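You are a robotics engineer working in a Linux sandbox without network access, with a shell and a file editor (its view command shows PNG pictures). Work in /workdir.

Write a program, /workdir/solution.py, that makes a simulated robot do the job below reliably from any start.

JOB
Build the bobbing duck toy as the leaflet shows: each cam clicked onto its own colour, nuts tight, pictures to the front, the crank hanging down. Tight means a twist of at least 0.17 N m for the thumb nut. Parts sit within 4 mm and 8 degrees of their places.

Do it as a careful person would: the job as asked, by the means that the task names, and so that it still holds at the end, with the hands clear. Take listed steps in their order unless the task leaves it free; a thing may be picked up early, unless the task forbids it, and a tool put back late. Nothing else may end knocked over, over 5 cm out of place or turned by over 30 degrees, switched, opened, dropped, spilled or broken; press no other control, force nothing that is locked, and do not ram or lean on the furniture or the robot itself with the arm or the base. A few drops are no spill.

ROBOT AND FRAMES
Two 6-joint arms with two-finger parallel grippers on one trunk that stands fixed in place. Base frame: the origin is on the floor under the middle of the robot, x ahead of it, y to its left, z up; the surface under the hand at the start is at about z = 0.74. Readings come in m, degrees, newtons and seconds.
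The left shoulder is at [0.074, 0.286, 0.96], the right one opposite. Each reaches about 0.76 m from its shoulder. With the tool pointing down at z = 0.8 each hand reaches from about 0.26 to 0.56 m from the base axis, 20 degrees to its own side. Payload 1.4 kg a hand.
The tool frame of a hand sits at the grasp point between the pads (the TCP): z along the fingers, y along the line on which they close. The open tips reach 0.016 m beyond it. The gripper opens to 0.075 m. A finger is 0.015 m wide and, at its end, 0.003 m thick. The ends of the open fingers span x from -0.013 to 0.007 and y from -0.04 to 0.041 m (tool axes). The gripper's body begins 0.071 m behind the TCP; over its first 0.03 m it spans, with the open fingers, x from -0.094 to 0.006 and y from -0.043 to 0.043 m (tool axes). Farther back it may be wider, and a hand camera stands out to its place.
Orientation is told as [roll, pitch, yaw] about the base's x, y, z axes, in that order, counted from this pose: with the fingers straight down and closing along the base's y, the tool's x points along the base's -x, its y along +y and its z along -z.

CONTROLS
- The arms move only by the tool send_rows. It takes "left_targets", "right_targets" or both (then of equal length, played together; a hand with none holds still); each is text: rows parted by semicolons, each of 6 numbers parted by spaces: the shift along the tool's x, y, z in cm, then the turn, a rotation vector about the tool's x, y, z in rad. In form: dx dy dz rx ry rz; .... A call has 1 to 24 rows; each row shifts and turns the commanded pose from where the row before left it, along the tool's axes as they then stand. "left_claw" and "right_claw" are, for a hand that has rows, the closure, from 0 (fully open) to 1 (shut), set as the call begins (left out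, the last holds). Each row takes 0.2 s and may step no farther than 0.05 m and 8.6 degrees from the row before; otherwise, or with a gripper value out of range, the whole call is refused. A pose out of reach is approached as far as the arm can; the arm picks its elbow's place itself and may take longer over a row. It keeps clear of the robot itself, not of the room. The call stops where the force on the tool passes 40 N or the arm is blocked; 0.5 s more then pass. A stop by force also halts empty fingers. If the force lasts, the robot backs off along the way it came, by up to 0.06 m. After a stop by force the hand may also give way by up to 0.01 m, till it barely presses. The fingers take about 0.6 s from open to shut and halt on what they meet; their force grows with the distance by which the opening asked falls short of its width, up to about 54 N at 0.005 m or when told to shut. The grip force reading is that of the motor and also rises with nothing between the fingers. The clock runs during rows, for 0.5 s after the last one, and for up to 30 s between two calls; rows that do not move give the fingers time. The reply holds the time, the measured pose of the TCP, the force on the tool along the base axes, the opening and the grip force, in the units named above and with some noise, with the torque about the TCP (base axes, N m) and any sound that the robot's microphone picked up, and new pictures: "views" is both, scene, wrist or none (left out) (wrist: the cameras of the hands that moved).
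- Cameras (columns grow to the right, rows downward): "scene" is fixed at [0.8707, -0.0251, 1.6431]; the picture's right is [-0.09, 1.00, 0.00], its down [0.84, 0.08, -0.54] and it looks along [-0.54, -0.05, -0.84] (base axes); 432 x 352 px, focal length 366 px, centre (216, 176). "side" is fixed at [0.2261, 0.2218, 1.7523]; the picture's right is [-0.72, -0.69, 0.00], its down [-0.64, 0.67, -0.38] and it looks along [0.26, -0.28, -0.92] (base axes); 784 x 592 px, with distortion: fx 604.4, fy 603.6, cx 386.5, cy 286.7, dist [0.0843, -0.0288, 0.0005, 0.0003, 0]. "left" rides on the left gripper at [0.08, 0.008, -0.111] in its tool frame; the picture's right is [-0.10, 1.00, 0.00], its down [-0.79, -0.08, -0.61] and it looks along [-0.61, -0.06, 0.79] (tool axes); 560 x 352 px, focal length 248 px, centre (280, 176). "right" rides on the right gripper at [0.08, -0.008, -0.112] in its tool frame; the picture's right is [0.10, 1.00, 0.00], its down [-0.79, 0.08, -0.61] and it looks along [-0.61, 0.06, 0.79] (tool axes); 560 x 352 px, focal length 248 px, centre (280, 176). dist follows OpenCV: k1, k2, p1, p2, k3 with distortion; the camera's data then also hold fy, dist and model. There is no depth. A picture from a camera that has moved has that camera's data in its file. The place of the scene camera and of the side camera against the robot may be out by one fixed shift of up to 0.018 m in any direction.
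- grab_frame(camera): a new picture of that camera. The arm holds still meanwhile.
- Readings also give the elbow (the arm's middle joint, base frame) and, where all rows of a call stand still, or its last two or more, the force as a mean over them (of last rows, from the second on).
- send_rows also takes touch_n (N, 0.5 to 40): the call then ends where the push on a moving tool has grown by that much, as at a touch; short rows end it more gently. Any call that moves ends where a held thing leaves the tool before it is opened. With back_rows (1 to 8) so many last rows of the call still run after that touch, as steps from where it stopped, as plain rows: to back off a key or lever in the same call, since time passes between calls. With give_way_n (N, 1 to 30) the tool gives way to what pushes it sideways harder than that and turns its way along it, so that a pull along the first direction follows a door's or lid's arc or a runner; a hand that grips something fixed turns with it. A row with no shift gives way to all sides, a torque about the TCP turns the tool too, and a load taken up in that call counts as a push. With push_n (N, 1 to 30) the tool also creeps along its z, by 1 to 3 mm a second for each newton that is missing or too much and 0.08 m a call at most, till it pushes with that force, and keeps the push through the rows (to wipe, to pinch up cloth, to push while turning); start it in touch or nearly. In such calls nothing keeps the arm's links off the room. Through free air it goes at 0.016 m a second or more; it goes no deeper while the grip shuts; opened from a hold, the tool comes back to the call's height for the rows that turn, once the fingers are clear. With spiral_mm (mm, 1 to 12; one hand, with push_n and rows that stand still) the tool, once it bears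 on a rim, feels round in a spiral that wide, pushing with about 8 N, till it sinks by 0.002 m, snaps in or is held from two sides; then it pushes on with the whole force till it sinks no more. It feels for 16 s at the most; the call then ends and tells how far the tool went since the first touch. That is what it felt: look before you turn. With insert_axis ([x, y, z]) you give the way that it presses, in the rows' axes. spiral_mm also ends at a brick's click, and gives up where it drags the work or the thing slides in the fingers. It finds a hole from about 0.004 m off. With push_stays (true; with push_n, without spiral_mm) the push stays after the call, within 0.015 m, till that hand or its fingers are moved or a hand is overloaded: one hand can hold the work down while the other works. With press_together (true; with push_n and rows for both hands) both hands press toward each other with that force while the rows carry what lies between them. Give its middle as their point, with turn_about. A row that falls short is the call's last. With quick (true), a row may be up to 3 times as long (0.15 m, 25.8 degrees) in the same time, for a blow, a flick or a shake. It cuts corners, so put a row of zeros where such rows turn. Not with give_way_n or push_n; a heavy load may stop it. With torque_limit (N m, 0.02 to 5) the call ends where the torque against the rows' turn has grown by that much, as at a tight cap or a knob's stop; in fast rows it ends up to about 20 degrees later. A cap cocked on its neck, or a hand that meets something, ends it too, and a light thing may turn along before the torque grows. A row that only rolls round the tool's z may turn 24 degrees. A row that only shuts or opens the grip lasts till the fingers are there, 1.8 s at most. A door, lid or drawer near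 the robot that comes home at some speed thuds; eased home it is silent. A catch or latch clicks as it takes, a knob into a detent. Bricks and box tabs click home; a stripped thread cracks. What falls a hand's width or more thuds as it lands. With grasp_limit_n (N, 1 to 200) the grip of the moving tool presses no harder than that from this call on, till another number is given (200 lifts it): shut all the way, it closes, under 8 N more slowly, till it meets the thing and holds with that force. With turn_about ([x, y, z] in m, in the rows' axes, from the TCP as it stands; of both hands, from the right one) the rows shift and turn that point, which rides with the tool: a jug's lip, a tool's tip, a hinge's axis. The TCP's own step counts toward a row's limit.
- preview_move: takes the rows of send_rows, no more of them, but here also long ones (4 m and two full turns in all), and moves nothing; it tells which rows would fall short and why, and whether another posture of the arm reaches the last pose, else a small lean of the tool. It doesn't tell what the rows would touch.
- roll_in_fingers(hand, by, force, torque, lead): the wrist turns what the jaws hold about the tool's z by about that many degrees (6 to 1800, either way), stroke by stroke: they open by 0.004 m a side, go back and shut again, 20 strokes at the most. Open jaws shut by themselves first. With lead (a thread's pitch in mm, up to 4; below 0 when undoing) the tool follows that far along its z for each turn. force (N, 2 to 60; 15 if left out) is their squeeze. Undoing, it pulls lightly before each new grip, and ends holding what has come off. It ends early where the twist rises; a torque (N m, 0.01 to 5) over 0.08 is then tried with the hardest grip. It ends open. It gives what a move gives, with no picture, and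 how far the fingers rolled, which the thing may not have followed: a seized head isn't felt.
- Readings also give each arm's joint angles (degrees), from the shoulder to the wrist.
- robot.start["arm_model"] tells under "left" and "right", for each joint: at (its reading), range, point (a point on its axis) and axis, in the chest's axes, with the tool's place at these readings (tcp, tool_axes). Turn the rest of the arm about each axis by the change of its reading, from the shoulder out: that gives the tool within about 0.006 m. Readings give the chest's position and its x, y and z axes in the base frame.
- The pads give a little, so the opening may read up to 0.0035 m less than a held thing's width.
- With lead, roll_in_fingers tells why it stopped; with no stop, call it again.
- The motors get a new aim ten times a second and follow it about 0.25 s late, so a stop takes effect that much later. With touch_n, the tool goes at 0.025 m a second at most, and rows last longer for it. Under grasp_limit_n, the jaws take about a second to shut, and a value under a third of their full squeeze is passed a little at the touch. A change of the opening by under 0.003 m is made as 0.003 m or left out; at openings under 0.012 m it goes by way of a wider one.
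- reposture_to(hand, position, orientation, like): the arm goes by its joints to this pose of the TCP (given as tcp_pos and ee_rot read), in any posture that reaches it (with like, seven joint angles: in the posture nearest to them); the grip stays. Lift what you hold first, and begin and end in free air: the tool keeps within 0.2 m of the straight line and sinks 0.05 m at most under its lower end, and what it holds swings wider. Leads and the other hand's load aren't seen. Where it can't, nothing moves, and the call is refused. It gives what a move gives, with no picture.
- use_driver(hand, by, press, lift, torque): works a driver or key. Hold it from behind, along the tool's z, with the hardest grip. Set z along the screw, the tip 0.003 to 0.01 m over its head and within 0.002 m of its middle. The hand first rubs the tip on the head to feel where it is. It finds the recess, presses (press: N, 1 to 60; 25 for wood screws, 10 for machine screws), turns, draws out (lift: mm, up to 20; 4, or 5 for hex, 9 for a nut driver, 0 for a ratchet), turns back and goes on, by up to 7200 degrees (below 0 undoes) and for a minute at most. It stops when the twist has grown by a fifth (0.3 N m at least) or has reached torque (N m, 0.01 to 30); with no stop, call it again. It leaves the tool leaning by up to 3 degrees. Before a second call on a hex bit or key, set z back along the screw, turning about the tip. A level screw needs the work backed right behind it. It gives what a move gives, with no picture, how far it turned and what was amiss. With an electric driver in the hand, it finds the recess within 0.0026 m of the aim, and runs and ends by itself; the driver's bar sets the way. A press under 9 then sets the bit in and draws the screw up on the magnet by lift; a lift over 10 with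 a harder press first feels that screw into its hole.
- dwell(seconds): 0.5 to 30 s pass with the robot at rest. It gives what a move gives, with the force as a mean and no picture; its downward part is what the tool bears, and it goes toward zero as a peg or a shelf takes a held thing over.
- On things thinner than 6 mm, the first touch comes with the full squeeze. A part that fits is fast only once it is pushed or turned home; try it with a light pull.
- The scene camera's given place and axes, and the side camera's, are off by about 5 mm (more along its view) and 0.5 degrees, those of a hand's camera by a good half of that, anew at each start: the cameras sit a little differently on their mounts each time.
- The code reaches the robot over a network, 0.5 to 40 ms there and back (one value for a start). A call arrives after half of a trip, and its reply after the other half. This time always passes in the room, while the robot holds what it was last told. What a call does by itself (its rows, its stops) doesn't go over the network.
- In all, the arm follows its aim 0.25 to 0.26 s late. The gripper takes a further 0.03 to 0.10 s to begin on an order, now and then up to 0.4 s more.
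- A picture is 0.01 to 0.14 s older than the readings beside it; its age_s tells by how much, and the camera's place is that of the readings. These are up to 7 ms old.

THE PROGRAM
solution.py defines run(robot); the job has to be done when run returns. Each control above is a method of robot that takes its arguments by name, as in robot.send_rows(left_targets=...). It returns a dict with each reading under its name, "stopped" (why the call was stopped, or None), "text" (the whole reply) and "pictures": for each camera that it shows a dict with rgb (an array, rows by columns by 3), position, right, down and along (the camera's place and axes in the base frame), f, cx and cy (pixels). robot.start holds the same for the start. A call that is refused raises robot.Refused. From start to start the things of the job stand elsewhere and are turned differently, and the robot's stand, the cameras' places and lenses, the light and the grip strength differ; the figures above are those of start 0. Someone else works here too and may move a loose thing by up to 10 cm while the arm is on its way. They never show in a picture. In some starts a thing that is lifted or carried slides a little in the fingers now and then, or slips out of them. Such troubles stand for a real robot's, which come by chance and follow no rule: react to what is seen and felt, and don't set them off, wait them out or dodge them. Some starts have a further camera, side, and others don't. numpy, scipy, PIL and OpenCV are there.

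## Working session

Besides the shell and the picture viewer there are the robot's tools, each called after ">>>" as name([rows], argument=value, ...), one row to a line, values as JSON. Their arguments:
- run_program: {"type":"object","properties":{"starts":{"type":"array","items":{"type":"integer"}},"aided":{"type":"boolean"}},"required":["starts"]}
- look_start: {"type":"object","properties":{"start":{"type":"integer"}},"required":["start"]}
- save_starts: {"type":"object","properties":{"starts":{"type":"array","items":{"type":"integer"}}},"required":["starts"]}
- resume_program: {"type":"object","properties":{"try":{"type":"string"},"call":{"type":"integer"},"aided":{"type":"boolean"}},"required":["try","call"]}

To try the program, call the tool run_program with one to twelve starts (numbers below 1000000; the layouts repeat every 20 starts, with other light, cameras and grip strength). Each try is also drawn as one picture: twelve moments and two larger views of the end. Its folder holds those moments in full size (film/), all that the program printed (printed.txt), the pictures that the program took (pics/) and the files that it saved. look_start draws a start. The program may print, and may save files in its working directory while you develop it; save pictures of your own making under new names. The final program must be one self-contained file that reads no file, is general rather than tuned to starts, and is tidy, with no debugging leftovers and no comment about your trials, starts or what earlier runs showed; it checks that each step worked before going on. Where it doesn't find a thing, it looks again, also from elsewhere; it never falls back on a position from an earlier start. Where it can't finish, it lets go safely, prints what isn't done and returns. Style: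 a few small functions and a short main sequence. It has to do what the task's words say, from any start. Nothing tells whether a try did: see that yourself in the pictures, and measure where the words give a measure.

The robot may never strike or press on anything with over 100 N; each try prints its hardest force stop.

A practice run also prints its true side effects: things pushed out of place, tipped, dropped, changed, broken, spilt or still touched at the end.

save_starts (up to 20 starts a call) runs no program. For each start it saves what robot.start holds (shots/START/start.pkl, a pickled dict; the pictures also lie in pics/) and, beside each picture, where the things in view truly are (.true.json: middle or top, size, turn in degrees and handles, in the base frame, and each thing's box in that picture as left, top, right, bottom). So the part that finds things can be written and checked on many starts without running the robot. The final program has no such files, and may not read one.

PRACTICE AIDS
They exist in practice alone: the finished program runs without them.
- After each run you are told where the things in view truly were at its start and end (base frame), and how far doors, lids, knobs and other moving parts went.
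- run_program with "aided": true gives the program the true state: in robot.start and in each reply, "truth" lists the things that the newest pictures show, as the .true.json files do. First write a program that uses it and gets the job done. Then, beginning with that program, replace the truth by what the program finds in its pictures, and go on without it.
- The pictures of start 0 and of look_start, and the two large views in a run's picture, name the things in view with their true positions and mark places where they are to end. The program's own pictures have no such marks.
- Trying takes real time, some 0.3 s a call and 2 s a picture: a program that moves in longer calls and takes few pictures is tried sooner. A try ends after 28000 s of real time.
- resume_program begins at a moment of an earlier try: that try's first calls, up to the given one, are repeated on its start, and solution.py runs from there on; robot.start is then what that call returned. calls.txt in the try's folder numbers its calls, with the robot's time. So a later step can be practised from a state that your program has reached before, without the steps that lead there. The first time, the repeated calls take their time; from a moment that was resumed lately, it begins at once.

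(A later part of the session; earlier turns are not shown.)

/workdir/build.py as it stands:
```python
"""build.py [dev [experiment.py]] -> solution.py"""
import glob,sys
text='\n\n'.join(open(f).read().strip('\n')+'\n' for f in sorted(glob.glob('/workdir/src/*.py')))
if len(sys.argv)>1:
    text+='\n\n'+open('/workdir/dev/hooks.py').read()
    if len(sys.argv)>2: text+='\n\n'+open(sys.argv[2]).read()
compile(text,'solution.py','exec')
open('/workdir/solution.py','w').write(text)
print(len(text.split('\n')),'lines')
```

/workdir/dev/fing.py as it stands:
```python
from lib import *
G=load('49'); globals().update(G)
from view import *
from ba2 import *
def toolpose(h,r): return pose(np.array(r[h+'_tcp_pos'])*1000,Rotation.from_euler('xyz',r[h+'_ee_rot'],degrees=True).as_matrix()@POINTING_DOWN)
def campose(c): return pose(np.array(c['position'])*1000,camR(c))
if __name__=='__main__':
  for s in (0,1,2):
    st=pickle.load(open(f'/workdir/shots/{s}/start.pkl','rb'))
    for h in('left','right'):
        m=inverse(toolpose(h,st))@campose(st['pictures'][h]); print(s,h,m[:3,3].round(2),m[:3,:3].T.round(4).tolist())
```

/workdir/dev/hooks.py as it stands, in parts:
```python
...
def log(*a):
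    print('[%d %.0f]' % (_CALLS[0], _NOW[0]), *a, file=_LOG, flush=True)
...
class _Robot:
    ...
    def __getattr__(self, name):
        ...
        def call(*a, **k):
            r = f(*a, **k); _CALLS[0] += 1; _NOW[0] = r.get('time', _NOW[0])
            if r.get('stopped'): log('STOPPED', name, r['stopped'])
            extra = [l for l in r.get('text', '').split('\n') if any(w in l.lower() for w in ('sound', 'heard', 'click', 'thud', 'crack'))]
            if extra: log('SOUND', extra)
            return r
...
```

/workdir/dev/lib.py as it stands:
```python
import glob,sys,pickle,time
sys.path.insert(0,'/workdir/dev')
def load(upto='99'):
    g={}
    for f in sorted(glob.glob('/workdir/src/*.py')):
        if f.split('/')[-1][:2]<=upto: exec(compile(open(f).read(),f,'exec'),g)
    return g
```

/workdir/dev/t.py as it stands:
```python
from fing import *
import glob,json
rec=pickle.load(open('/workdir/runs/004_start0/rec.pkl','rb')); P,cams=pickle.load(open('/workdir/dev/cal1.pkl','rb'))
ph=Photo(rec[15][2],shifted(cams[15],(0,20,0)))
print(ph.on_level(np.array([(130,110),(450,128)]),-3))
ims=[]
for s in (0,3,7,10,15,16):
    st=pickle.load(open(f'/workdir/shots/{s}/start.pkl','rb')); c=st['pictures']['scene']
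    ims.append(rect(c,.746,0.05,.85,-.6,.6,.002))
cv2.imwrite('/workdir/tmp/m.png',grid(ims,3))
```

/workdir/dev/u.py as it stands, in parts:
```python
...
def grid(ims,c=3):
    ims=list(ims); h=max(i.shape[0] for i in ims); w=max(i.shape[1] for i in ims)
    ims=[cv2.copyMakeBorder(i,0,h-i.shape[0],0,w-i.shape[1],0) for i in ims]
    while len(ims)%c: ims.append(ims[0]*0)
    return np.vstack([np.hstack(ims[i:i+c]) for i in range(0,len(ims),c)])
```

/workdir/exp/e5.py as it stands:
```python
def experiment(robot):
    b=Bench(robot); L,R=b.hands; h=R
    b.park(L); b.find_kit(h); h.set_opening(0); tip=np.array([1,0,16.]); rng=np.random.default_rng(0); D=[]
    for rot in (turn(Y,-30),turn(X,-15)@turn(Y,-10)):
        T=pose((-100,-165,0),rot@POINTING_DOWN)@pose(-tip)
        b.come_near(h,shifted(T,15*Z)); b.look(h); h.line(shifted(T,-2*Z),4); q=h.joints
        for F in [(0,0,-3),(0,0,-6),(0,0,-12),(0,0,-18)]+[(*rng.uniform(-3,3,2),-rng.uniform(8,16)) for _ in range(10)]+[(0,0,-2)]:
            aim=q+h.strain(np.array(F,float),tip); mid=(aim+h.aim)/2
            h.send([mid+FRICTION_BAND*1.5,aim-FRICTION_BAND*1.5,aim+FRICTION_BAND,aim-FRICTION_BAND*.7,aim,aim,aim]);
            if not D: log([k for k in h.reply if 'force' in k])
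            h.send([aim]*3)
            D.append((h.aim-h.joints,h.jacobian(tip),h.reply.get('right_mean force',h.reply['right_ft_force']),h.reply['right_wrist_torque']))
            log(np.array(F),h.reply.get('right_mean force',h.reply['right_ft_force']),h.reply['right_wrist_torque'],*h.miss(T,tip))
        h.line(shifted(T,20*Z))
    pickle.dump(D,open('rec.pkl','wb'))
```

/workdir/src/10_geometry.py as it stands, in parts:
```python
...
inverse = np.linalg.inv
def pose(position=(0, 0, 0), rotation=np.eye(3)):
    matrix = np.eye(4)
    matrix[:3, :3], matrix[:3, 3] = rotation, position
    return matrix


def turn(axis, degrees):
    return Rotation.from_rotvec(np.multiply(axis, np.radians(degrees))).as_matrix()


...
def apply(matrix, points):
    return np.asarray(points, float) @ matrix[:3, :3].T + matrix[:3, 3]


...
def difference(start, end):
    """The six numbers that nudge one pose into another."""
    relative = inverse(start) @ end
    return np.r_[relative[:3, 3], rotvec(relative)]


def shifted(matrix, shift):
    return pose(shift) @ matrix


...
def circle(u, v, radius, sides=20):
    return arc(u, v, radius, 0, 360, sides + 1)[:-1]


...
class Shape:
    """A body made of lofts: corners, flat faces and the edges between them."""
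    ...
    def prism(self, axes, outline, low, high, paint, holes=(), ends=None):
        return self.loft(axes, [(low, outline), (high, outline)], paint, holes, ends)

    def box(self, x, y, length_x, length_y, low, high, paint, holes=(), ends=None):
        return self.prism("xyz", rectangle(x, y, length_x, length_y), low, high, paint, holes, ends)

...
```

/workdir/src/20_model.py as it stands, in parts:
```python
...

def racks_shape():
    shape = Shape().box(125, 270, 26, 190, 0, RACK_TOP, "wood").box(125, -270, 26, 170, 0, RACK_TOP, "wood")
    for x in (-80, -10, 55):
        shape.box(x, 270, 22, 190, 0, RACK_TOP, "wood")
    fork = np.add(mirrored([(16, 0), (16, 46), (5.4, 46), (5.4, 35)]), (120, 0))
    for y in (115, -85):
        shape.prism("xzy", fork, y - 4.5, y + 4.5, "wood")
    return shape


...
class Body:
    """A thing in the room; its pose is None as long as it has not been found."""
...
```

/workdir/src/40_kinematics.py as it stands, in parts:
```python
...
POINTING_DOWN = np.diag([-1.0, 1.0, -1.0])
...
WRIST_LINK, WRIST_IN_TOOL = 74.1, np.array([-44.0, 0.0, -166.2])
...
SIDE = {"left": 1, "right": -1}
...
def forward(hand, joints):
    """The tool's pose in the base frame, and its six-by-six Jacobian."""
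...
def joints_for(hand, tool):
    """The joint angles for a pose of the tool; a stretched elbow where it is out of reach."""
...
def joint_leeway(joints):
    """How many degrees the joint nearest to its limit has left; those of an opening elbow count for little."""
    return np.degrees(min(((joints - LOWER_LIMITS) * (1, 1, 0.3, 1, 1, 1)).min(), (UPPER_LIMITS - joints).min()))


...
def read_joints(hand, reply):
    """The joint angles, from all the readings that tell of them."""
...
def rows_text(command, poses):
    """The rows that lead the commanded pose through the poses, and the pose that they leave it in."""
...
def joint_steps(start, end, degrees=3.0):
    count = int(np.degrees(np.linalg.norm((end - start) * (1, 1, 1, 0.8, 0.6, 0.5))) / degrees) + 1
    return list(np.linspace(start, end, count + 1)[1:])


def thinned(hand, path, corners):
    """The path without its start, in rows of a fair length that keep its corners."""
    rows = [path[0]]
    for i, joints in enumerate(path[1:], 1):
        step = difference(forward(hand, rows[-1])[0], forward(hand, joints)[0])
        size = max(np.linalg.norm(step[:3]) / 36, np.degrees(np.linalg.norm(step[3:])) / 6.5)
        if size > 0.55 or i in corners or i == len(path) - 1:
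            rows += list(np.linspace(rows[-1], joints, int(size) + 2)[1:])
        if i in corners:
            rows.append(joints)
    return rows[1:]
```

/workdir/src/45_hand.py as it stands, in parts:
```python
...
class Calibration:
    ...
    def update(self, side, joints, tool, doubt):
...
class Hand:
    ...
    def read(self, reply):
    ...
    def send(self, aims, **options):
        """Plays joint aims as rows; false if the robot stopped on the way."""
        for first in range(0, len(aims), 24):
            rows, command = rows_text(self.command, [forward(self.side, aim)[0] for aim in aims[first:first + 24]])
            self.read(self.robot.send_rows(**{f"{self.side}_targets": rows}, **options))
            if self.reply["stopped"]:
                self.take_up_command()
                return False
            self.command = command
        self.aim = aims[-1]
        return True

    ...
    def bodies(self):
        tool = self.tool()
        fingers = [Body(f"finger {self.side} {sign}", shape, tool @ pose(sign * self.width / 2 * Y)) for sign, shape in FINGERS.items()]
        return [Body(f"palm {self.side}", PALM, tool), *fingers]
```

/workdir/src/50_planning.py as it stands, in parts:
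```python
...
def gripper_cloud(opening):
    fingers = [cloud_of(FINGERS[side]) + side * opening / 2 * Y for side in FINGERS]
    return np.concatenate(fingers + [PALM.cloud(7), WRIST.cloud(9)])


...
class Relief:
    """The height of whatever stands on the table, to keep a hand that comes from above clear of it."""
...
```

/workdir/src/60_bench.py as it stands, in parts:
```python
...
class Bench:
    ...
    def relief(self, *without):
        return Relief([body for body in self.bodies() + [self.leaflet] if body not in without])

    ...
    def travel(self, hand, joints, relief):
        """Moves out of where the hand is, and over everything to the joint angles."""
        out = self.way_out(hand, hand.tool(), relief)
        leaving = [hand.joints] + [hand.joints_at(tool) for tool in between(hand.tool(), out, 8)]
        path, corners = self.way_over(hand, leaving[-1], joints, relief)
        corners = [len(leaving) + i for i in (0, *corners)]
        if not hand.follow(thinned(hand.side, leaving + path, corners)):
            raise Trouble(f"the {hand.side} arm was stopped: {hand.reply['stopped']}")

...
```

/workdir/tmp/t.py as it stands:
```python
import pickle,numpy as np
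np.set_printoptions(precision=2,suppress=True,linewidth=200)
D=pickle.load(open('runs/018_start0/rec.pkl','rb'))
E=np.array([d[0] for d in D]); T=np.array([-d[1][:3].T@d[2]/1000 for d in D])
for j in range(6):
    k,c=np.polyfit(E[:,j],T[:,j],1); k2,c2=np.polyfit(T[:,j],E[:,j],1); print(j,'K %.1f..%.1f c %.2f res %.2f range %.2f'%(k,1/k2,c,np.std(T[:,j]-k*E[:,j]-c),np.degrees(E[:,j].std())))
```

```bash
cd /workdir && cat > tmp/t2.py <<'E'
import pickle,numpy as np
np.set_printoptions(precision=1,suppress=True,linewidth=200)
for r in pickle.load(open('runs/018_start0/sends.pkl','rb'))[3:9]: print(r['call'],len(r['aims']),np.degrees(r['aims'][-1]),np.degrees(r['joints']),r['tool'][:3,3])
E
python3 tmp/t2.py; python3 - <<'E'
import pickle
s=pickle.load(open('/workdir/shots/0/start.pkl','rb'))
for j in s['arm_model']['right']['joints']: print(j['at'],j['range'])
E
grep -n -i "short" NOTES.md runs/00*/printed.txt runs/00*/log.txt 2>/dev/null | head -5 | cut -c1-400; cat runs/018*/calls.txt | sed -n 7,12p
```

```text
6 3 [ 28.1   8.3 102.3  62.4  -3.5 -27.7] [ 28.1   8.4 102.3  62.3  -3.5 -27.7] [-92.1 -89.9 197.7]
7 13 [ 22.1   3.8 155.8  -7.6 -12.7 -18.6] [ 22.9   3.8 150.5  -0.2 -12.1 -19.7] [ -99.3 -154.8   45.6]
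8 1 [ 22.1   3.8 155.8  -7.6 -12.7 -18.6] [ 22.9   3.8 150.5  -0.2 -12.1 -19.7] [ -99.4 -155.    45.5]
9 11 [ 22.1  11.7 157.5 -16.4 -13.3 -18.9] [ 22.9   7.4 150.4  -2.6 -12.1 -20.1] [ -99.2 -155.6   34.3]
10 7 [ 22.9   7.9 150.9  -1.4 -11.8 -20.1] [ 22.9   7.4 150.4  -2.7 -12.1 -20.1] [ -99.2 -155.6   34.3]
11 3 [ 22.9   7.9 150.9  -1.4 -11.8 -20.1] [ 22.9   7.4 150.4  -2.7 -12.1 -20.1] [ -99.2 -155.6   34.2]
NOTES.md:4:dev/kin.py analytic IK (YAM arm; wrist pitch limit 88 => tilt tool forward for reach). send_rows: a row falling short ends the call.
7 14.4 s send_rows
8 15.1 s send_rows
9 17.8 s send_rows
10 18.5 s send_rows
11 19.6 s send_rows
12 20.4 s send_rowsTraceback (most recent call last):
  File "<stdin>", line 3, in <module>
KeyError: 'joints'
```

```bash
cd /workdir && python3 - <<'E'
import pickle
s=pickle.load(open('/workdir/shots/0/start.pkl','rb'))
m=s['arm_model']['right']
print({k:v for k,v in m.items() if k in('at','range')} if isinstance(m,dict) else m, list(m))
E
cat > exp/e6.py <<'E'
def experiment(robot):
    for h in ('right',):
        q0=joints_for(h,pose((350,-250,900),turn(Y,-15)@POINTING_DOWN)); T=forward(h,q0)[0]
        robot.reposture_to(hand=h,position=list(T[:3,3]/1000),orientation=[0,-15,0])
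        for base,j,values in (((15,10,140,10,0,0),2,range(140,176,3)),((15,10,140,40,0,0),2,range(140,176,3)),((15,-5,140,-20,0,0),2,range(140,176,3)),((15,20,140,40,0,90),2,range(140,176,3)),
                              ((15,30,100,-40,0,0),3,range(-40,-100,-5)),((15,30,80,70,0,0),3,range(70,100,2)),((15,30,90,50,0,90),5,range(90,130,3)),((15,30,90,50,0,-90),5,range(-90,-130,-3)),((15,30,90,50,50,0),4,range(50,100,4)),((60,30,90,50,0,0),0,range(60,120,5))):
            qs=[]
            for v in values: q=np.array(base,float); q[j]=v; qs.append(np.radians(q))
            r=robot.preview_move(right_targets=rows_text(T,[forward(h,q)[0] for q in qs])[0]); log(base,j,values,r['text'][:420].replace('\n',' '))
    q=np.radians([22,8,158,-10,-12,-19]); Ts=[forward(h,x)[0] for x in joint_steps(q0,q)]
    r=robot.send_rows(right_targets=rows_text(T,Ts)[0]); log(len(Ts),[l for l in r['text'].split('\n') if not l.startswith(('left_','right_','chest'))],[k for k in r if not k.startswith(('left_','right_','chest'))],r['stopped'],np.degrees(read_joints(h,r)))
E
python3 build.py dev exp/e6.py
```

```text
{'at': [24.61, 4.7, 0.0, 96.43, 78.78, 89.63, 24.6], 'range': [[-148.0, 173.0], [-88.0, 118.0], [0.0, 0.0], [2.0, 175.0], [-88.0, 88.0], [2.0, 178.0], [-118.0, 118.0]]} ['at', 'range', 'point', 'axis', 'slides', 'tcp', 'tool_axes']
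1270 lines
```

>>> run_program(starts=[0])

```text
start 0: the program ran to its end; ended at 5 s after 12 calls; force stops 0; side effects: none; picture: runs/019_start0/film.png
truly, at the start (base frame, m): side cheek middle [0.534, 0.26, 0.792], turned -90.0 degrees; side cheek middle [0.534, 0.16, 0.792], turned -90.0 degrees; crankshaft middle [0.529, -0.061, 0.778], turned -90.0 degrees; pond deck middle [0.274, -0.06, 0.757], turned -90.0 degrees; push rod middle [0.534, -0.27, 0.789], turned -90.0 degrees; rod duck middle [0.374, -0.259, 0.765], turned -90.0 degrees; push rod middle [0.534, -0.33, 0.789], turned -90.0 degrees; rod duck middle [0.368, -0.314, 0.765], turned 160.0 degrees; push rod middle [0.534, -0.39, 0.789], turned -90.0 degrees; rod duck middle [0.374, -0.403, 0.765], turned -90.0 degrees; teal wave crest middle [0.399, 0.23, 0.767], turned -90.0 degrees; blue wave crest middle [0.464, 0.23, 0.772], turned -90.0 degrees; bulrush middle [0.329, 0.275, 0.793], turned -90.0 degrees; bulrush middle [0.329, 0.145, 0.793], turned -90.0 degrees; card frog middle [0.329, 0.21, 0.774], turned -90.0 degrees; red cam middle [0.459, -0.395, 0.765], turned -90.0 degrees
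truly, at the end (base frame, m): side cheek middle [0.534, 0.26, 0.792], turned -90.0 degrees; side cheek middle [0.534, 0.16, 0.792], turned -90.0 degrees; crankshaft middle [0.529, -0.061, 0.778], turned -90.0 degrees; pond deck middle [0.274, -0.06, 0.757], turned -90.0 degrees; push rod middle [0.534, -0.27, 0.789], turned -90.0 degrees; rod duck middle [0.374, -0.259, 0.765], turned -90.0 degrees; push rod middle [0.534, -0.33, 0.789], turned -90.0 degrees; rod duck middle [0.368, -0.314, 0.765], turned 160.0 degrees; push rod middle [0.534, -0.39, 0.789], turned -90.0 degrees; rod duck middle [0.374, -0.403, 0.765], turned -90.0 degrees; teal wave crest middle [0.399, 0.23, 0.767], turned -90.0 degrees; blue wave crest middle [0.464, 0.23, 0.772], turned -90.0 degrees; bulrush middle [0.329, 0.275, 0.793], turned -90.0 degrees; bulrush middle [0.329, 0.145, 0.793], turned -90.0 degrees; card frog middle [0.329, 0.21, 0.774], turned -90.0 degrees; red cam middle [0.459, -0.395, 0.765], turned -90.0 degrees
```

```bash
cd /workdir && cut -c1-620 runs/019*/log.txt
```

```text
[2 1] (15, 10, 140, 10, 0, 0) 2 range(140, 176, 3) right hand would fall short: row 4, 5, 6, 7, 8, 9, 10, 11, 12 (row 4: the arm would meet the robot's body; short by 0.008 m and 1.0 degrees; no clear posture reaches the last pose from here)
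[3 1] (15, 10, 140, 40, 0, 0) 2 range(140, 176, 3) right hand would fall short: row 2, 3, 4, 5, 6, 7, 8, 9, 10, 11, 12 (row 2: the arm would meet the robot's body; short by 0.006 m and 1.0 degrees; no clear posture reaches the last pose from here)
[4 1] (15, -5, 140, -20, 0, 0) 2 range(140, 176, 3) right hand would fall short: row 10, 11, 12 (row 10: the arm would meet the robot's body; short by 0.026 m and 3.0 degrees; no clear posture reaches the last pose from here; it does with the tool turned by [-8.0, 29.0, 0.0] degrees about the base axes)
[5 1] (15, 20, 140, 40, 0, 90) 2 range(140, 176, 3) right hand would fall short: row 2, 3, 4, 5, 6, 7, 8, 9, 10, 11, 12 (row 2: the arm would meet the robot's body; short by 0.014 m and 2.0 degrees; no clear posture reaches the last pose from here)
[6 1] (15, 30, 100, -40, 0, 0) 3 range(-40, -100, -5) right hand would fall short: row 11, 12 (row 11: joint 4 at its end (1 is at the shoulder); short by 0.006 m and 2.0 degrees; no clear posture reaches the last pose from here; it does with the tool turned by [6.0, 12.0, -6.0] degrees about the base axes)
[7 1] (15, 30, 80, 70, 0, 0) 3 range(70, 100, 2) right hand would fall short: row 11, 12, 13, 14, 15 (row 11: joint 4 at its end (1 is at the shoulder); short by 0.008 m and 2.0 degrees; no clear posture reaches the last pose from here; it does with the tool turned by [4.0, -14.0, 0.0] degrees about the base axes)
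[8 1] (15, 30, 90, 50, 0, 90) 5 range(90, 130, 3) right hand would fall short: row 12, 13, 14 (row 12: joint 6 at its end (1 is at the shoulder); short by 0.003 m and 5.0 degrees; no clear posture reaches the last pose from here; it does with the tool turned by [-29.0, -5.0, -5.0] degrees about the base axes)
[9 1] (15, 30, 90, 50, 0, -90) 5 range(-90, -130, -3) right hand would fall short: row 12, 13, 14 (row 12: joint 6 at its end (1 is at the shoulder); short by 0.003 m and 5.0 degrees; no clear posture reaches the last pose from here; it does with the tool turned by [28.0, 11.0, 5.0] degrees about the base axes)
[10 1] (15, 30, 90, 50, 50, 0) 4 range(50, 100, 4) right hand would fall short: row 11, 12, 13 (row 11: joint 5 at its end (1 is at the shoulder); short by 0.006 m and 2.0 degrees; no clear posture reaches the last pose from here; it does with the tool turned by [-14.0, -4.0, -3.0] degrees about the base axes)
[11 1] (60, 30, 90, 50, 0, 0) 0 range(60, 120, 5) right hand would fall short: row 1, 2, 3, 4, 5, 6, 7, 8, 9, 10, 11, 12 (row 1: the arm would meet the other arm; short by 0.153 m and 31.0 degrees; no clear posture reaches the last pose from here; it does with the tool turned by [12.0, -27.0, -5.0] degrees about the base axes)
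[12 5] 20 ['time: 5.2', "right hand out of reach, approached as far as the arm can: row 16 (row 16: the arm would meet the robot's body; short by 0.004 m and 0.0 degrees)", "right joints allow a turn about the tool's z of: [100.0, -140.0]"] ['stopped', 'text', 'time', 'right hand out of reach, approached as far as the arm can', "right joints allow a turn about the tool's z of", 'pictures'] None [ 19.04   6.78 149.07   1.99  -9.52 -16.4 ]
[12 5] END real 6 cpu 1
```

```bash
cd /workdir && cat > exp/e6.py <<'E'
import re
def experiment(robot):
    rng=np.random.default_rng(0); D=[]; cmd={}
    for h in SIDE:
        p=(300,420*SIDE[h],990); cmd[h]=pose(p,turn(Y,-10)@POINTING_DOWN)
        robot.reposture_to(hand=h,position=list(np.array(p)/1000),orientation=[0,-10,0])
    while len(D)<420:
        h=('left','right')[len(D)%2]
        R=turn(Z,rng.uniform(-100,100))@turn(X,rng.uniform(-25,25))@turn(Y,rng.uniform(-50,25))@POINTING_DOWN
        y,z=SIDE[h]*rng.uniform(-120,470),rng.choice([rng.uniform(750,830),rng.uniform(750,960)])
        Ts=[pose((x,y,z),R) for x in np.arange(400,160,-10)]
        L=[joint_leeway(joints_for(h,T)) for T in Ts]
        ok=[i for i,l in enumerate(L) if l>0]
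        if len(ok)<6 or ok[-1]<12: continue
        Ts=Ts[ok[0]:ok[-1]+1]
        r=robot.preview_move(**{h+'_targets':rows_text(cmd[h],Ts)[0]}); m=re.search(r'\(row (\d+): ([^;]*); short by ([\d.]+) m',r['text'])
        D.append((h,Ts,m and (int(m.group(1)),m.group(2),float(m.group(3)))))
    pickle.dump(D,open('rec.pkl','wb'))
E
python3 build.py dev exp/e6.py
```

```text
1277 lines
```

>>> run_program(starts=[0])

```text
start 0: the program ran to its end; ended at 22 s after 422 calls; force stops 0; side effects: none; picture: runs/020_start0/film.png
truly, at the start (base frame, m): side cheek middle [0.534, 0.26, 0.792], turned -90.0 degrees; side cheek middle [0.534, 0.16, 0.792], turned -90.0 degrees; crankshaft middle [0.529, -0.061, 0.778], turned -90.0 degrees; pond deck middle [0.274, -0.06, 0.757], turned -90.0 degrees; push rod middle [0.534, -0.27, 0.789], turned -90.0 degrees; rod duck middle [0.374, -0.259, 0.765], turned -90.0 degrees; push rod middle [0.534, -0.33, 0.789], turned -90.0 degrees; rod duck middle [0.368, -0.314, 0.765], turned 160.0 degrees; push rod middle [0.534, -0.39, 0.789], turned -90.0 degrees; rod duck middle [0.374, -0.403, 0.765], turned -90.0 degrees; teal wave crest middle [0.399, 0.23, 0.767], turned -90.0 degrees; blue wave crest middle [0.464, 0.23, 0.772], turned -90.0 degrees; bulrush middle [0.329, 0.275, 0.793], turned -90.0 degrees; bulrush middle [0.329, 0.145, 0.793], turned -90.0 degrees; card frog middle [0.329, 0.21, 0.774], turned -90.0 degrees; red cam middle [0.459, -0.395, 0.765], turned -90.0 degrees
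truly, at the end (base frame, m): side cheek middle [0.534, 0.26, 0.792], turned -90.0 degrees; side cheek middle [0.534, 0.16, 0.792], turned -90.0 degrees; crankshaft middle [0.529, -0.061, 0.778], turned -90.0 degrees; pond deck middle [0.274, -0.06, 0.757], turned -90.0 degrees; push rod middle [0.534, -0.27, 0.789], turned -90.0 degrees; rod duck middle [0.374, -0.259, 0.765], turned -90.0 degrees; push rod middle [0.534, -0.33, 0.789], turned -90.0 degrees; rod duck middle [0.368, -0.314, 0.765], turned 160.0 degrees; push rod middle [0.534, -0.39, 0.789], turned -90.0 degrees; rod duck middle [0.374, -0.403, 0.765], turned -90.0 degrees; teal wave crest middle [0.399, 0.23, 0.767], turned -90.0 degrees; blue wave crest middle [0.464, 0.23, 0.772], turned -90.0 degrees; bulrush middle [0.329, 0.275, 0.793], turned -90.0 degrees; bulrush middle [0.329, 0.145, 0.793], turned -90.0 degrees; card frog middle [0.329, 0.21, 0.774], turned -90.0 degrees; red cam middle [0.459, -0.395, 0.765], turned -90.0 degrees
```

```bash
cd /workdir && cat > tmp/t2.py <<'E'
import sys; sys.path.insert(0,'dev')
from lib import *
from collections import Counter
globals().update(load())
np.set_printoptions(precision=0,suppress=True,linewidth=200)
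D=pickle.load(open('runs/020_start0/rec.pkl','rb'))
print(Counter((d[2][1],d[2][0]==1) if d[2] else None for d in D))
C=gripper_cloud(75); out=[]
for h,Ts,f in D:
    if f and 'body' in f[1] and f[0]>1:
        T=shifted(Ts[f[0]-1],(min(f[2]*1000,10)*0+5,0,0)); P=apply(T,C); i=P[:,0].argmin()
        out.append((SIDE[h],*T[:3,3],*P[i],*C[i],*apply(T,(80,0,-111)),*apply(T,WRIST_IN_TOOL)))
out=np.array(out); out=out[np.argsort(out[:,0]*out[:,5])]
for o in out[::max(1,len(out)//45)]: print(o[0],o[1:4],'nearest',o[4:7],o[7:10],'cam',o[10:13],'wrist',o[13:])
E
python3 tmp/t2.py
```

```text
Counter({("the arm would meet the robot's body", False): 327, None: 93})
-1.0 [285. 102. 766.] nearest [143. 186. 833.] [ 108.  -24. -140.] cam [188. 181. 822.] wrist [252. 133. 932.]
1.0 [ 195. -112.  784.] nearest [ 65. -96. 905.] [ 108.   24. -140.] cam [ 103. -114.  885.] wrist [211. -61. 947.]
1.0 [215. -42. 814.] nearest [ 92. -71. 940.] [ 108.   24. -140.] cam [134. -75. 919.] wrist [214.  20. 974.]
-1.0 [205.  67. 815.] nearest [ 63.  50. 922.] [ 108.  -24. -140.] cam [104.  69. 907.] wrist [203.   7. 976.]
-1.0 [205.  43. 764.] nearest [160.  44. 829.] [  6.  61. -50.] cam [208. -54. 860.] wrist [261.  52. 926.]
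1.0 [205. -12. 807.] nearest [ 46. -31. 886.] [ 108.  -24. -140.] cam [ 89. -13. 879.] wrist [174. -77. 963.]
1.0 [225. -65. 781.] nearest [ 97. -22. 898.] [ 108.  -24. -140.] cam [140. -21. 879.] wrist [ 216. -109.  947.]
1.0 [205.   3. 785.] nearest [162.  -5. 784.] [  6. -40.  16.] cam [223.  49. 913.] wrist [284. -72. 918.]
1.0 [195.  83. 795.] nearest [107.  15. 895.] [ 108.   24. -101.] cam [145.  11. 899.] wrist [252.  72. 957.]
-1.0 [185. -70. 826.] nearest [ 78. -30. 923.] [ 108.   24. -101.] cam [111. -41. 938.] wrist [234.   7. 972.]
-1.0 [ 295. -119.  795.] nearest [147. -38. 998.] [   1.  -45. -260.] cam [196. -32. 830.] wrist [246. -67. 952.]
-1.0 [295. -44. 776.] nearest [147. -48. 875.] [ 108.   24. -140.] cam [186. -66. 855.] wrist [285. -56. 947.]
1.0 [175.  87. 832.] nearest [121.  67. 971.] [ 108.   24. -101.] cam [153.  48. 962.] wrist [288.  64. 960.]
1.0 [315. 109. 755.] nearest [145.  75. 797.] [ 108.  -24. -140.] cam [185. 100. 795.] wrist [251.  75. 911.]
-1.0 [185. -95. 882.] nearest [  99.  -85. 1004.] [ 108.   24. -101.] cam [ 136.  -87. 1010.] wrist [ 247.   -9. 1017.]
1.0 [245.  98. 790.] nearest [ 103.   94. 1013.] [   1.  -45. -260.] cam [194. 178. 890.] wrist [185.  54. 945.]
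1.0 [235. 133. 761.] nearest [ 140.  101. 1005.] [   1.  -45. -260.] cam [187. 201. 870.] wrist [215.  80. 923.]
1.0 [225. 235. 811.] nearest [143. 113. 913.] [ 108.   24. -140.] cam [179. 136. 893.] wrist [221. 229. 983.]
1.0 [185. 105. 812.] nearest [ 33. 123. 903.] [ 108.  -24. -140.] cam [ 71. 137. 880.] wrist [167. 161. 973.]
-1.0 [ 325. -120.  823.] nearest [ 145. -137. 1015.] [   1.   45. -260.] cam [ 191. -128.  847.] wrist [ 242. -168.  966.]
1.0 [245. 156. 800.] nearest [ 108.  150. 1025.] [   1.   45. -260.] cam [172.  74. 882.] wrist [199. 179. 964.]
-1.0 [ 195. -172.  751.] nearest [ 153. -159.  751.] [ 6. 40. 16.] cam [ 200. -251.  863.] wrist [ 274. -144.  901.]
-1.0 [ 195. -301.  886.] nearest [  39. -168. 1053.] [   1.  -45. -260.] cam [ 117. -189.  898.] wrist [ 134. -225. 1028.]
1.0 [205.  92. 797.] nearest [156. 178. 909.] [ 108.  -24. -101.] cam [192. 165. 912.] wrist [259.  55. 956.]
1.0 [175. 229. 863.] nearest [   3.  187. 1058.] [   1.   45. -260.] cam [ 53. 174. 891.] wrist [ 108.  187. 1015.]
1.0 [255. 140. 753.] nearest [131. 198. 868.] [ 108.  -24. -140.] cam [174. 195. 848.] wrist [246. 106. 921.]
1.0 [295. 253. 803.] nearest [111. 210. 986.] [   1.   45. -260.] cam [195. 168. 839.] wrist [216. 236. 955.]
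1.0 [205. 218. 765.] nearest [161. 216. 766.] [  6. -40.  16.] cam [228. 352. 778.] wrist [272. 305. 897.]
-1.0 [ 205. -268.  757.] nearest [ 136. -225.  882.] [ 108.  -24. -101.] cam [ 173. -234.  885.] wrist [ 254. -341.  904.]
-1.0 [ 205. -275.  823.] nearest [ 108. -235.  967.] [ 108.  -24. -140.] cam [ 145. -234.  938.] wrist [ 234. -326.  984.]
-1.0 [ 195. -260.  753.] nearest [  90. -241.  858.] [ 108.  -24. -101.] cam [ 126. -232.  868.] wrist [ 240. -289.  916.]
1.0 [315. 255. 810.] nearest [ 132.  257. 1001.] [   1.   45. -260.] cam [182. 234. 835.] wrist [234. 230. 960.]
-1.0 [ 245. -295.  791.] nearest [ 119. -261. 1020.] [   1.   45. -260.] cam [ 192. -362.  897.] wrist [ 200. -235.  945.]
1.0 [215. 373. 767.] nearest [150. 276. 861.] [ 108.   24. -101.] cam [185. 289. 871.] wrist [244. 393. 935.]
-1.0 [ 225. -206.  928.] nearest [  92. -283. 1019.] [ 108.   24. -140.] cam [ 132. -281.  995.] wrist [ 233. -276. 1085.]
1.0 [245. 215. 790.] nearest [ 111.  294. 1004.] [   1.  -45. -260.] cam [201. 326. 857.] wrist [189. 230. 952.]
1.0 [245. 273. 803.] nearest [ 129.  307. 1054.] [ -89.  -45. -260.] cam [233. 393. 868.] wrist [201. 305. 966.]
-1.0 [ 215. -284.  789.] nearest [ 161. -316.  838.] [  6.  61. -50.] cam [ 205. -418.  815.] wrist [ 249. -370.  934.]
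-1.0 [ 205. -323.  803.] nearest [ 161. -326.  802.] [  6. -40.  16.] cam [ 223. -193.  841.] wrist [ 263. -260.  952.]
1.0 [225. 303. 782.] nearest [166. 334. 839.] [  6. -62. -62.] cam [230. 421. 851.] wrist [233. 330. 952.]
1.0 [255. 282. 871.] nearest [  79.  351. 1055.] [   1.  -45. -260.] cam [124. 316. 890.] wrist [ 180.  359. 1005.]
-1.0 [ 215. -349.  777.] nearest [  82. -372.  893.] [ 108.   24. -140.] cam [ 124. -380.  874.] wrist [ 213. -302.  942.]
-1.0 [ 285. -393.  758.] nearest [ 146. -389.  870.] [ 108.  -24. -140.] cam [ 189. -378.  854.] wrist [ 276. -463.  915.]
1.0 [245. 328. 762.] nearest [ 142.  408. 1008.] [ -89.   45. -260.] cam [228. 246. 870.] wrist [208. 369. 925.]
-1.0 [ 245. -346.  765.] nearest [  92. -424.  966.] [   1.   45. -260.] cam [ 186. -456.  822.] wrist [ 179. -365.  923.]
1.0 [315. 428. 755.] nearest [143. 443. 799.] [ 108.   24. -140.] cam [183. 420. 789.] wrist [244. 394. 908.]
1.0 [225. 362. 783.] nearest [151. 491. 882.] [ 108.  -24. -140.] cam [186. 468. 860.] wrist [244. 387. 952.]
```

```bash
cd /workdir && cat >> tmp/t2.py <<'E'
print('----')
F=[apply(Ts[f[0]-1],C) for h,Ts,f in D if f]; O=[apply(Ts[f[0]-3] if f and f[0]>2 else Ts[-1],C) for h,Ts,f in D if not f or f[0]>2]
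def hit(P,xe,zt,r,zp):
    return ((P[:,0]<xe)&(P[:,2]<zt)).any() or ((np.hypot(P[:,0]-60,np.abs(P[:,1])-300)<r)&(P[:,2]<zp)).any()
for xe in (158,164,170):
    for zt in (895,905,915):
        for r,zp in ((0,0),(65,1030),(80,1030)):
            print(xe,zt,r,'missed',sum(not hit(P,xe,zt,r,zp) for P in F),'false',sum(hit(P,xe,zt,r,zp) for P in O),end=' | ')
        print()
for (h,Ts,f),P in zip([d for d in D if d[2]],F):
    if not hit(P,164,905,65,1030): print(h,Ts[f[0]-1][:3,3],np.degrees(joints_for(h,Ts[f[0]-1])),P[P[:,0].argmin()])
E
python3 tmp/t2.py | sed -n '/----/,$p' | head -40
```

```text
----
158 895 0 missed 45 false 176 | 158 895 65 missed 33 false 187 | 158 895 80 missed 30 false 202 | 
158 905 0 missed 40 false 197 | 158 905 65 missed 30 false 208 | 158 905 80 missed 28 false 220 | 
158 915 0 missed 32 false 216 | 158 915 65 missed 24 false 226 | 158 915 80 missed 22 false 235 | 
164 895 0 missed 11 false 218 | 164 895 65 missed 0 false 228 | 164 895 80 missed 0 false 242 | 
164 905 0 missed 9 false 235 | 164 905 65 missed 0 false 245 | 164 905 80 missed 0 false 257 | 
164 915 0 missed 6 false 257 | 164 915 65 missed 0 false 266 | 164 915 80 missed 0 false 274 | 
170 895 0 missed 9 false 258 | 170 895 65 missed 0 false 268 | 170 895 80 missed 0 false 280 | 
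170 905 0 missed 7 false 275 | 170 905 65 missed 0 false 285 | 170 905 80 missed 0 false 295 | 
170 915 0 missed 6 false 297 | 170 915 65 missed 0 false 306 | 170 915 80 missed 0 false 312 | 
```

```bash
cd /workdir && python3 - <<'E'
s=open('src/45_hand.py').read()
s=s.replace('''        for first in range(0, len(aims), 24):
            rows, command''','''        aims = [part for a, b in zip([self.aim, *aims], aims) for part in np.linspace(a, b, int(row_share(self.side, a, b)) + 2)[1:]]
        for first in range(0, len(aims), 24):
            rows, command''')
s=s.replace('''            if self.reply["stopped"]:''','''            if self.reply["stopped"] or "out of reach" in self.reply["text"]:''')
open('src/45_hand.py','w').write(s)
s=open('src/40_kinematics.py').read()
s=s.replace('''def thinned(''','''def row_share(hand, start, end):
    """How much of a row's length it takes to get from some joint angles to others."""
    step = difference(forward(hand, start)[0], forward(hand, end)[0])
    return max(np.linalg.norm(step[:3]) / 42, np.degrees(np.linalg.norm(step[3:])) / 7.5)


def thinned(''')
s=s.replace('''        step = difference(forward(hand, rows[-1])[0], forward(hand, joints)[0])
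        size = max(np.linalg.norm(step[:3]) / 36, np.degrees(np.linalg.norm(step[3:])) / 6.5)
        if size > 0.55 or i in corners or i == len(path) - 1:
            rows += list(np.linspace(rows[-1], joints, int(size) + 2)[1:])
        if i in corners:
            rows.append(joints)
''','''        if row_share(hand, rows[-1], joints) > 0.5 or i in corners or i == len(path) - 1:
            rows += [joints] * (1 + (i in corners))
''')
open('src/40_kinematics.py','w').write(s)
s=open('src/20_model.py').read()
s=s.replace('''def racks_shape():''','''def shelf_shape():
    """The robot's own stand, in the base frame."""
    shape = Shape().box(0, 0, 326, 1100, 0, 895, "finger")
    for y in (300, -300):
        shape.prism("xyz", circle(60, y, 65), 895, 1030, "finger")
    return shape


def racks_shape():''')
open('src/20_model.py','w').write(s)
s=open('src/60_bench.py').read()
s=s.replace('''        return Relief([body for body in self.bodies() + [self.leaflet] if body not in without])''','''        shelf = Body("shelf", shelf_shape(), inverse(self.calibration.kit))
        return Relief([body for body in self.bodies() + [self.leaflet, shelf] if body not in without])''')
s=s.replace("{hand.reply['stopped']}\")","{hand.reply['stopped'] or 'out of reach'}\")")
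open('src/60_bench.py','w').write(s)
s=open('dev/hooks.py').read()
s=s.replace("            if r.get('stopped'): log(","            if 'out of reach' in r.get('text', ''): log('SHORT', [l for l in r['text'].split('\\n') if 'out of reach' in l])\n            if r.get('stopped'): log(")
open('dev/hooks.py','w').write(s)
E
sed -i 's/(-100,-165,0)/(20,-160,0)/; s/turn(Y,-30),/turn(Y,-35),/' exp/e5.py; python3 build.py dev exp/e5.py; sed -i 's/018_/021_/' tmp/t.py
```

```text
1287 lines
```

>>> run_program(starts=[0])

```text
start 0: the program ran to its end; ended at 121 s after 74 calls; force stops 0; side effects: none; picture: runs/021_start0/film.png
truly, at the start (base frame, m): side cheek middle [0.534, 0.26, 0.792], turned -90.0 degrees; side cheek middle [0.534, 0.16, 0.792], turned -90.0 degrees; crankshaft middle [0.529, -0.061, 0.778], turned -90.0 degrees; pond deck middle [0.274, -0.06, 0.757], turned -90.0 degrees; push rod middle [0.534, -0.27, 0.789], turned -90.0 degrees; rod duck middle [0.374, -0.259, 0.765], turned -90.0 degrees; push rod middle [0.534, -0.33, 0.789], turned -90.0 degrees; rod duck middle [0.368, -0.314, 0.765], turned 160.0 degrees; push rod middle [0.534, -0.39, 0.789], turned -90.0 degrees; rod duck middle [0.374, -0.403, 0.765], turned -90.0 degrees; teal wave crest middle [0.399, 0.23, 0.767], turned -90.0 degrees; blue wave crest middle [0.464, 0.23, 0.772], turned -90.0 degrees; bulrush middle [0.329, 0.275, 0.793], turned -90.0 degrees; bulrush middle [0.329, 0.145, 0.793], turned -90.0 degrees; card frog middle [0.329, 0.21, 0.774], turned -90.0 degrees; red cam middle [0.459, -0.395, 0.765], turned -90.0 degrees
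truly, at the end (base frame, m): side cheek middle [0.534, 0.26, 0.792], turned -90.0 degrees; side cheek middle [0.534, 0.16, 0.792], turned -90.0 degrees; crankshaft middle [0.529, -0.06, 0.778], turned -90.0 degrees; pond deck middle [0.274, -0.06, 0.757], turned -90.0 degrees; push rod middle [0.534, -0.27, 0.789], turned -90.0 degrees; rod duck middle [0.374, -0.259, 0.765], turned -90.0 degrees; push rod middle [0.534, -0.33, 0.789], turned -90.0 degrees; rod duck middle [0.368, -0.314, 0.765], turned 160.0 degrees; push rod middle [0.534, -0.39, 0.789], turned -90.0 degrees; rod duck middle [0.374, -0.403, 0.765], turned -90.0 degrees; teal wave crest middle [0.399, 0.23, 0.767], turned -90.0 degrees; blue wave crest middle [0.464, 0.23, 0.772], turned -90.0 degrees; bulrush middle [0.329, 0.275, 0.793], turned -90.0 degrees; bulrush middle [0.329, 0.145, 0.793], turned -90.0 degrees; card frog middle [0.329, 0.21, 0.774], turned -90.0 degrees; red cam middle [0.459, -0.395, 0.765], turned -90.0 degrees
```

```bash
cd /workdir && cut -c1-160 runs/021*/log.txt | grep -v LOOK | sed -n '1,7p;16,22p'; python3 tmp/t.py
```

```text
[10 19] ['left_ft_force', 'left_mean force', 'left_finger_force', 'right_ft_force', 'right_mean force', 'right_finger_force']
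[11 21] [ 0  0 -3] [0.43, 0.3, 3.66] [-0.06, 0.02, 0.03] [-0.42 -0.15 -3.09] [0.03 0.39 0.23]
[13 24] [ 0  0 -6] [0.39, 0.28, 5.8] [-0.04, 0.03, 0.06] [-0.   -0.14 -2.7 ] [0.09 0.24 0.1 ]
[15 27] [  0   0 -12] [-0.31, -0.35, 11.44] [0.05, -0.07, 0.01] [ 1.87 -0.45 -1.46] [ 0.01 -0.08 -0.05]
[17 30] [  0   0 -18] [0.29, -0.28, 16.68] [0.06, -0.09, 0.05] [ 4.59 -0.67  0.23] [-0.09 -0.66 -0.2 ]
[19 33] [ 0.82 -1.38 -8.33] [0.47, 0.74, 6.67] [0.04, 0.0, 0.05] [ 0.26  0.29 -2.33] [0.05 0.4  0.16]
[21 36] [ -2.9    1.88 -15.3 ] [2.49, -1.45, 15.02] [0.04, -0.16, -0.03] [ 6.42 -1.57  0.79] [-0.04 -1.13 -0.42]
[39 65] [ 0  0 -2] [0.59, 0.09, 1.98] [0.06, 0.05, 0.02] [-0.61 -0.17 -3.29] [-0.02  0.36  0.14]
[45 76] [ 0  0 -3] [0.94, 0.68, 3.27] [-0.03, 0.08, 0.05] [-0.05  1.46 -1.46] [ 0.02  0.15 -0.3 ]
[47 79] [ 0  0 -6] [2.12, 0.96, 4.69] [-0.02, 0.06, -0.02] [ 0.31  0.9  -1.08] [-0.14  0.12 -0.05]
[49 82] [  0   0 -12] [-0.11, 0.09, 11.74] [0.01, 0.0, -0.02] [ 0.59  0.71 -0.29] [-0.18  0.21  0.02]
[51 85] [  0   0 -18] [0.73, 0.65, 17.09] [-0.04, 0.07, 0.01] [0.86 0.72 0.45] [-0.18  0.1  -0.07]
[53 88] [ 1.13 -0.67 -9.08] [-3.16, -0.66, 8.66] [0.02, -0.03, -0.01] [ 0.07  1.25 -0.72] [ 0.04  0.19 -0.11]
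[55 92] [  1.33   0.15 -10.48] [-2.64, -1.05, 9.74] [0.04, 0.03, 0.02] [ 0.14  0.39 -0.58] [-0.11  0.2  -0.1 ]
0 K 60.4..76.0 c 0.03 res 0.19 range 0.36
1 K 78.0..81.5 c -0.01 res 0.31 range 1.08
2 K 74.9..90.5 c 0.29 res 0.48 range 0.80
3 K 9.1..10.4 c 0.06 res 0.27 range 4.51
4 K 8.7..9.4 c 0.05 res 0.07 range 1.68
5 K 7.5..9.3 c -0.01 res 0.03 range 0.51
```

```bash
cd /workdir && cat > tmp/t2.py <<'E'
import pickle,numpy as np
np.set_printoptions(precision=3,suppress=True,linewidth=200)
D=pickle.load(open('runs/021_start0/rec.pkl','rb')); S=[r for r in pickle.load(open('runs/021_start0/sends.pkl','rb')) if r['side']=='right' and len(r['aims'])==3 and not r['options'] and r['mean'] and r['call']>10]
print(len(D),len(S))
A=[];b=[]
for i,(d,r) in enumerate(zip(D,S[-len(D):])):
    J=d[1][:3]*d[0]; c=np.zeros((3,6)); c[:,(i//15)*3:(i//15)*3+3]=np.eye(3)
    A.append(np.c_[J[:,:3].sum(1),J[:,3:].sum(1),c]); b.append((r['tool']@[1,0,16,1])[:3])
A=np.concatenate(A);b=np.concatenate(b); x=np.linalg.lstsq(A,b,rcond=None)[0]; print(x,(A@x-b).reshape(-1,3).std(0))
E
python3 tmp/t2.py
cat > tmp/t3.py <<'E'
import sys; sys.path.insert(0,'dev')
from lk import *
ims=[]
for s in (0,3,8,12,15,18):
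    p=pickle.load(open('shots/%d/start.pkl'%s,'rb'))['pictures']['right']['rgb']; ims.append(cv2.resize(p[:200,:400,::-1],None,fx=1,fy=1))
cv2.imwrite('tmp/a.png',grid(ims,3))
E
python3 tmp/t3.py
```

```text
30 30
[   0.051    0.098   21.762 -158.255    3.949   20.039 -161.096    1.798] [0.455 0.734 0.184]
```

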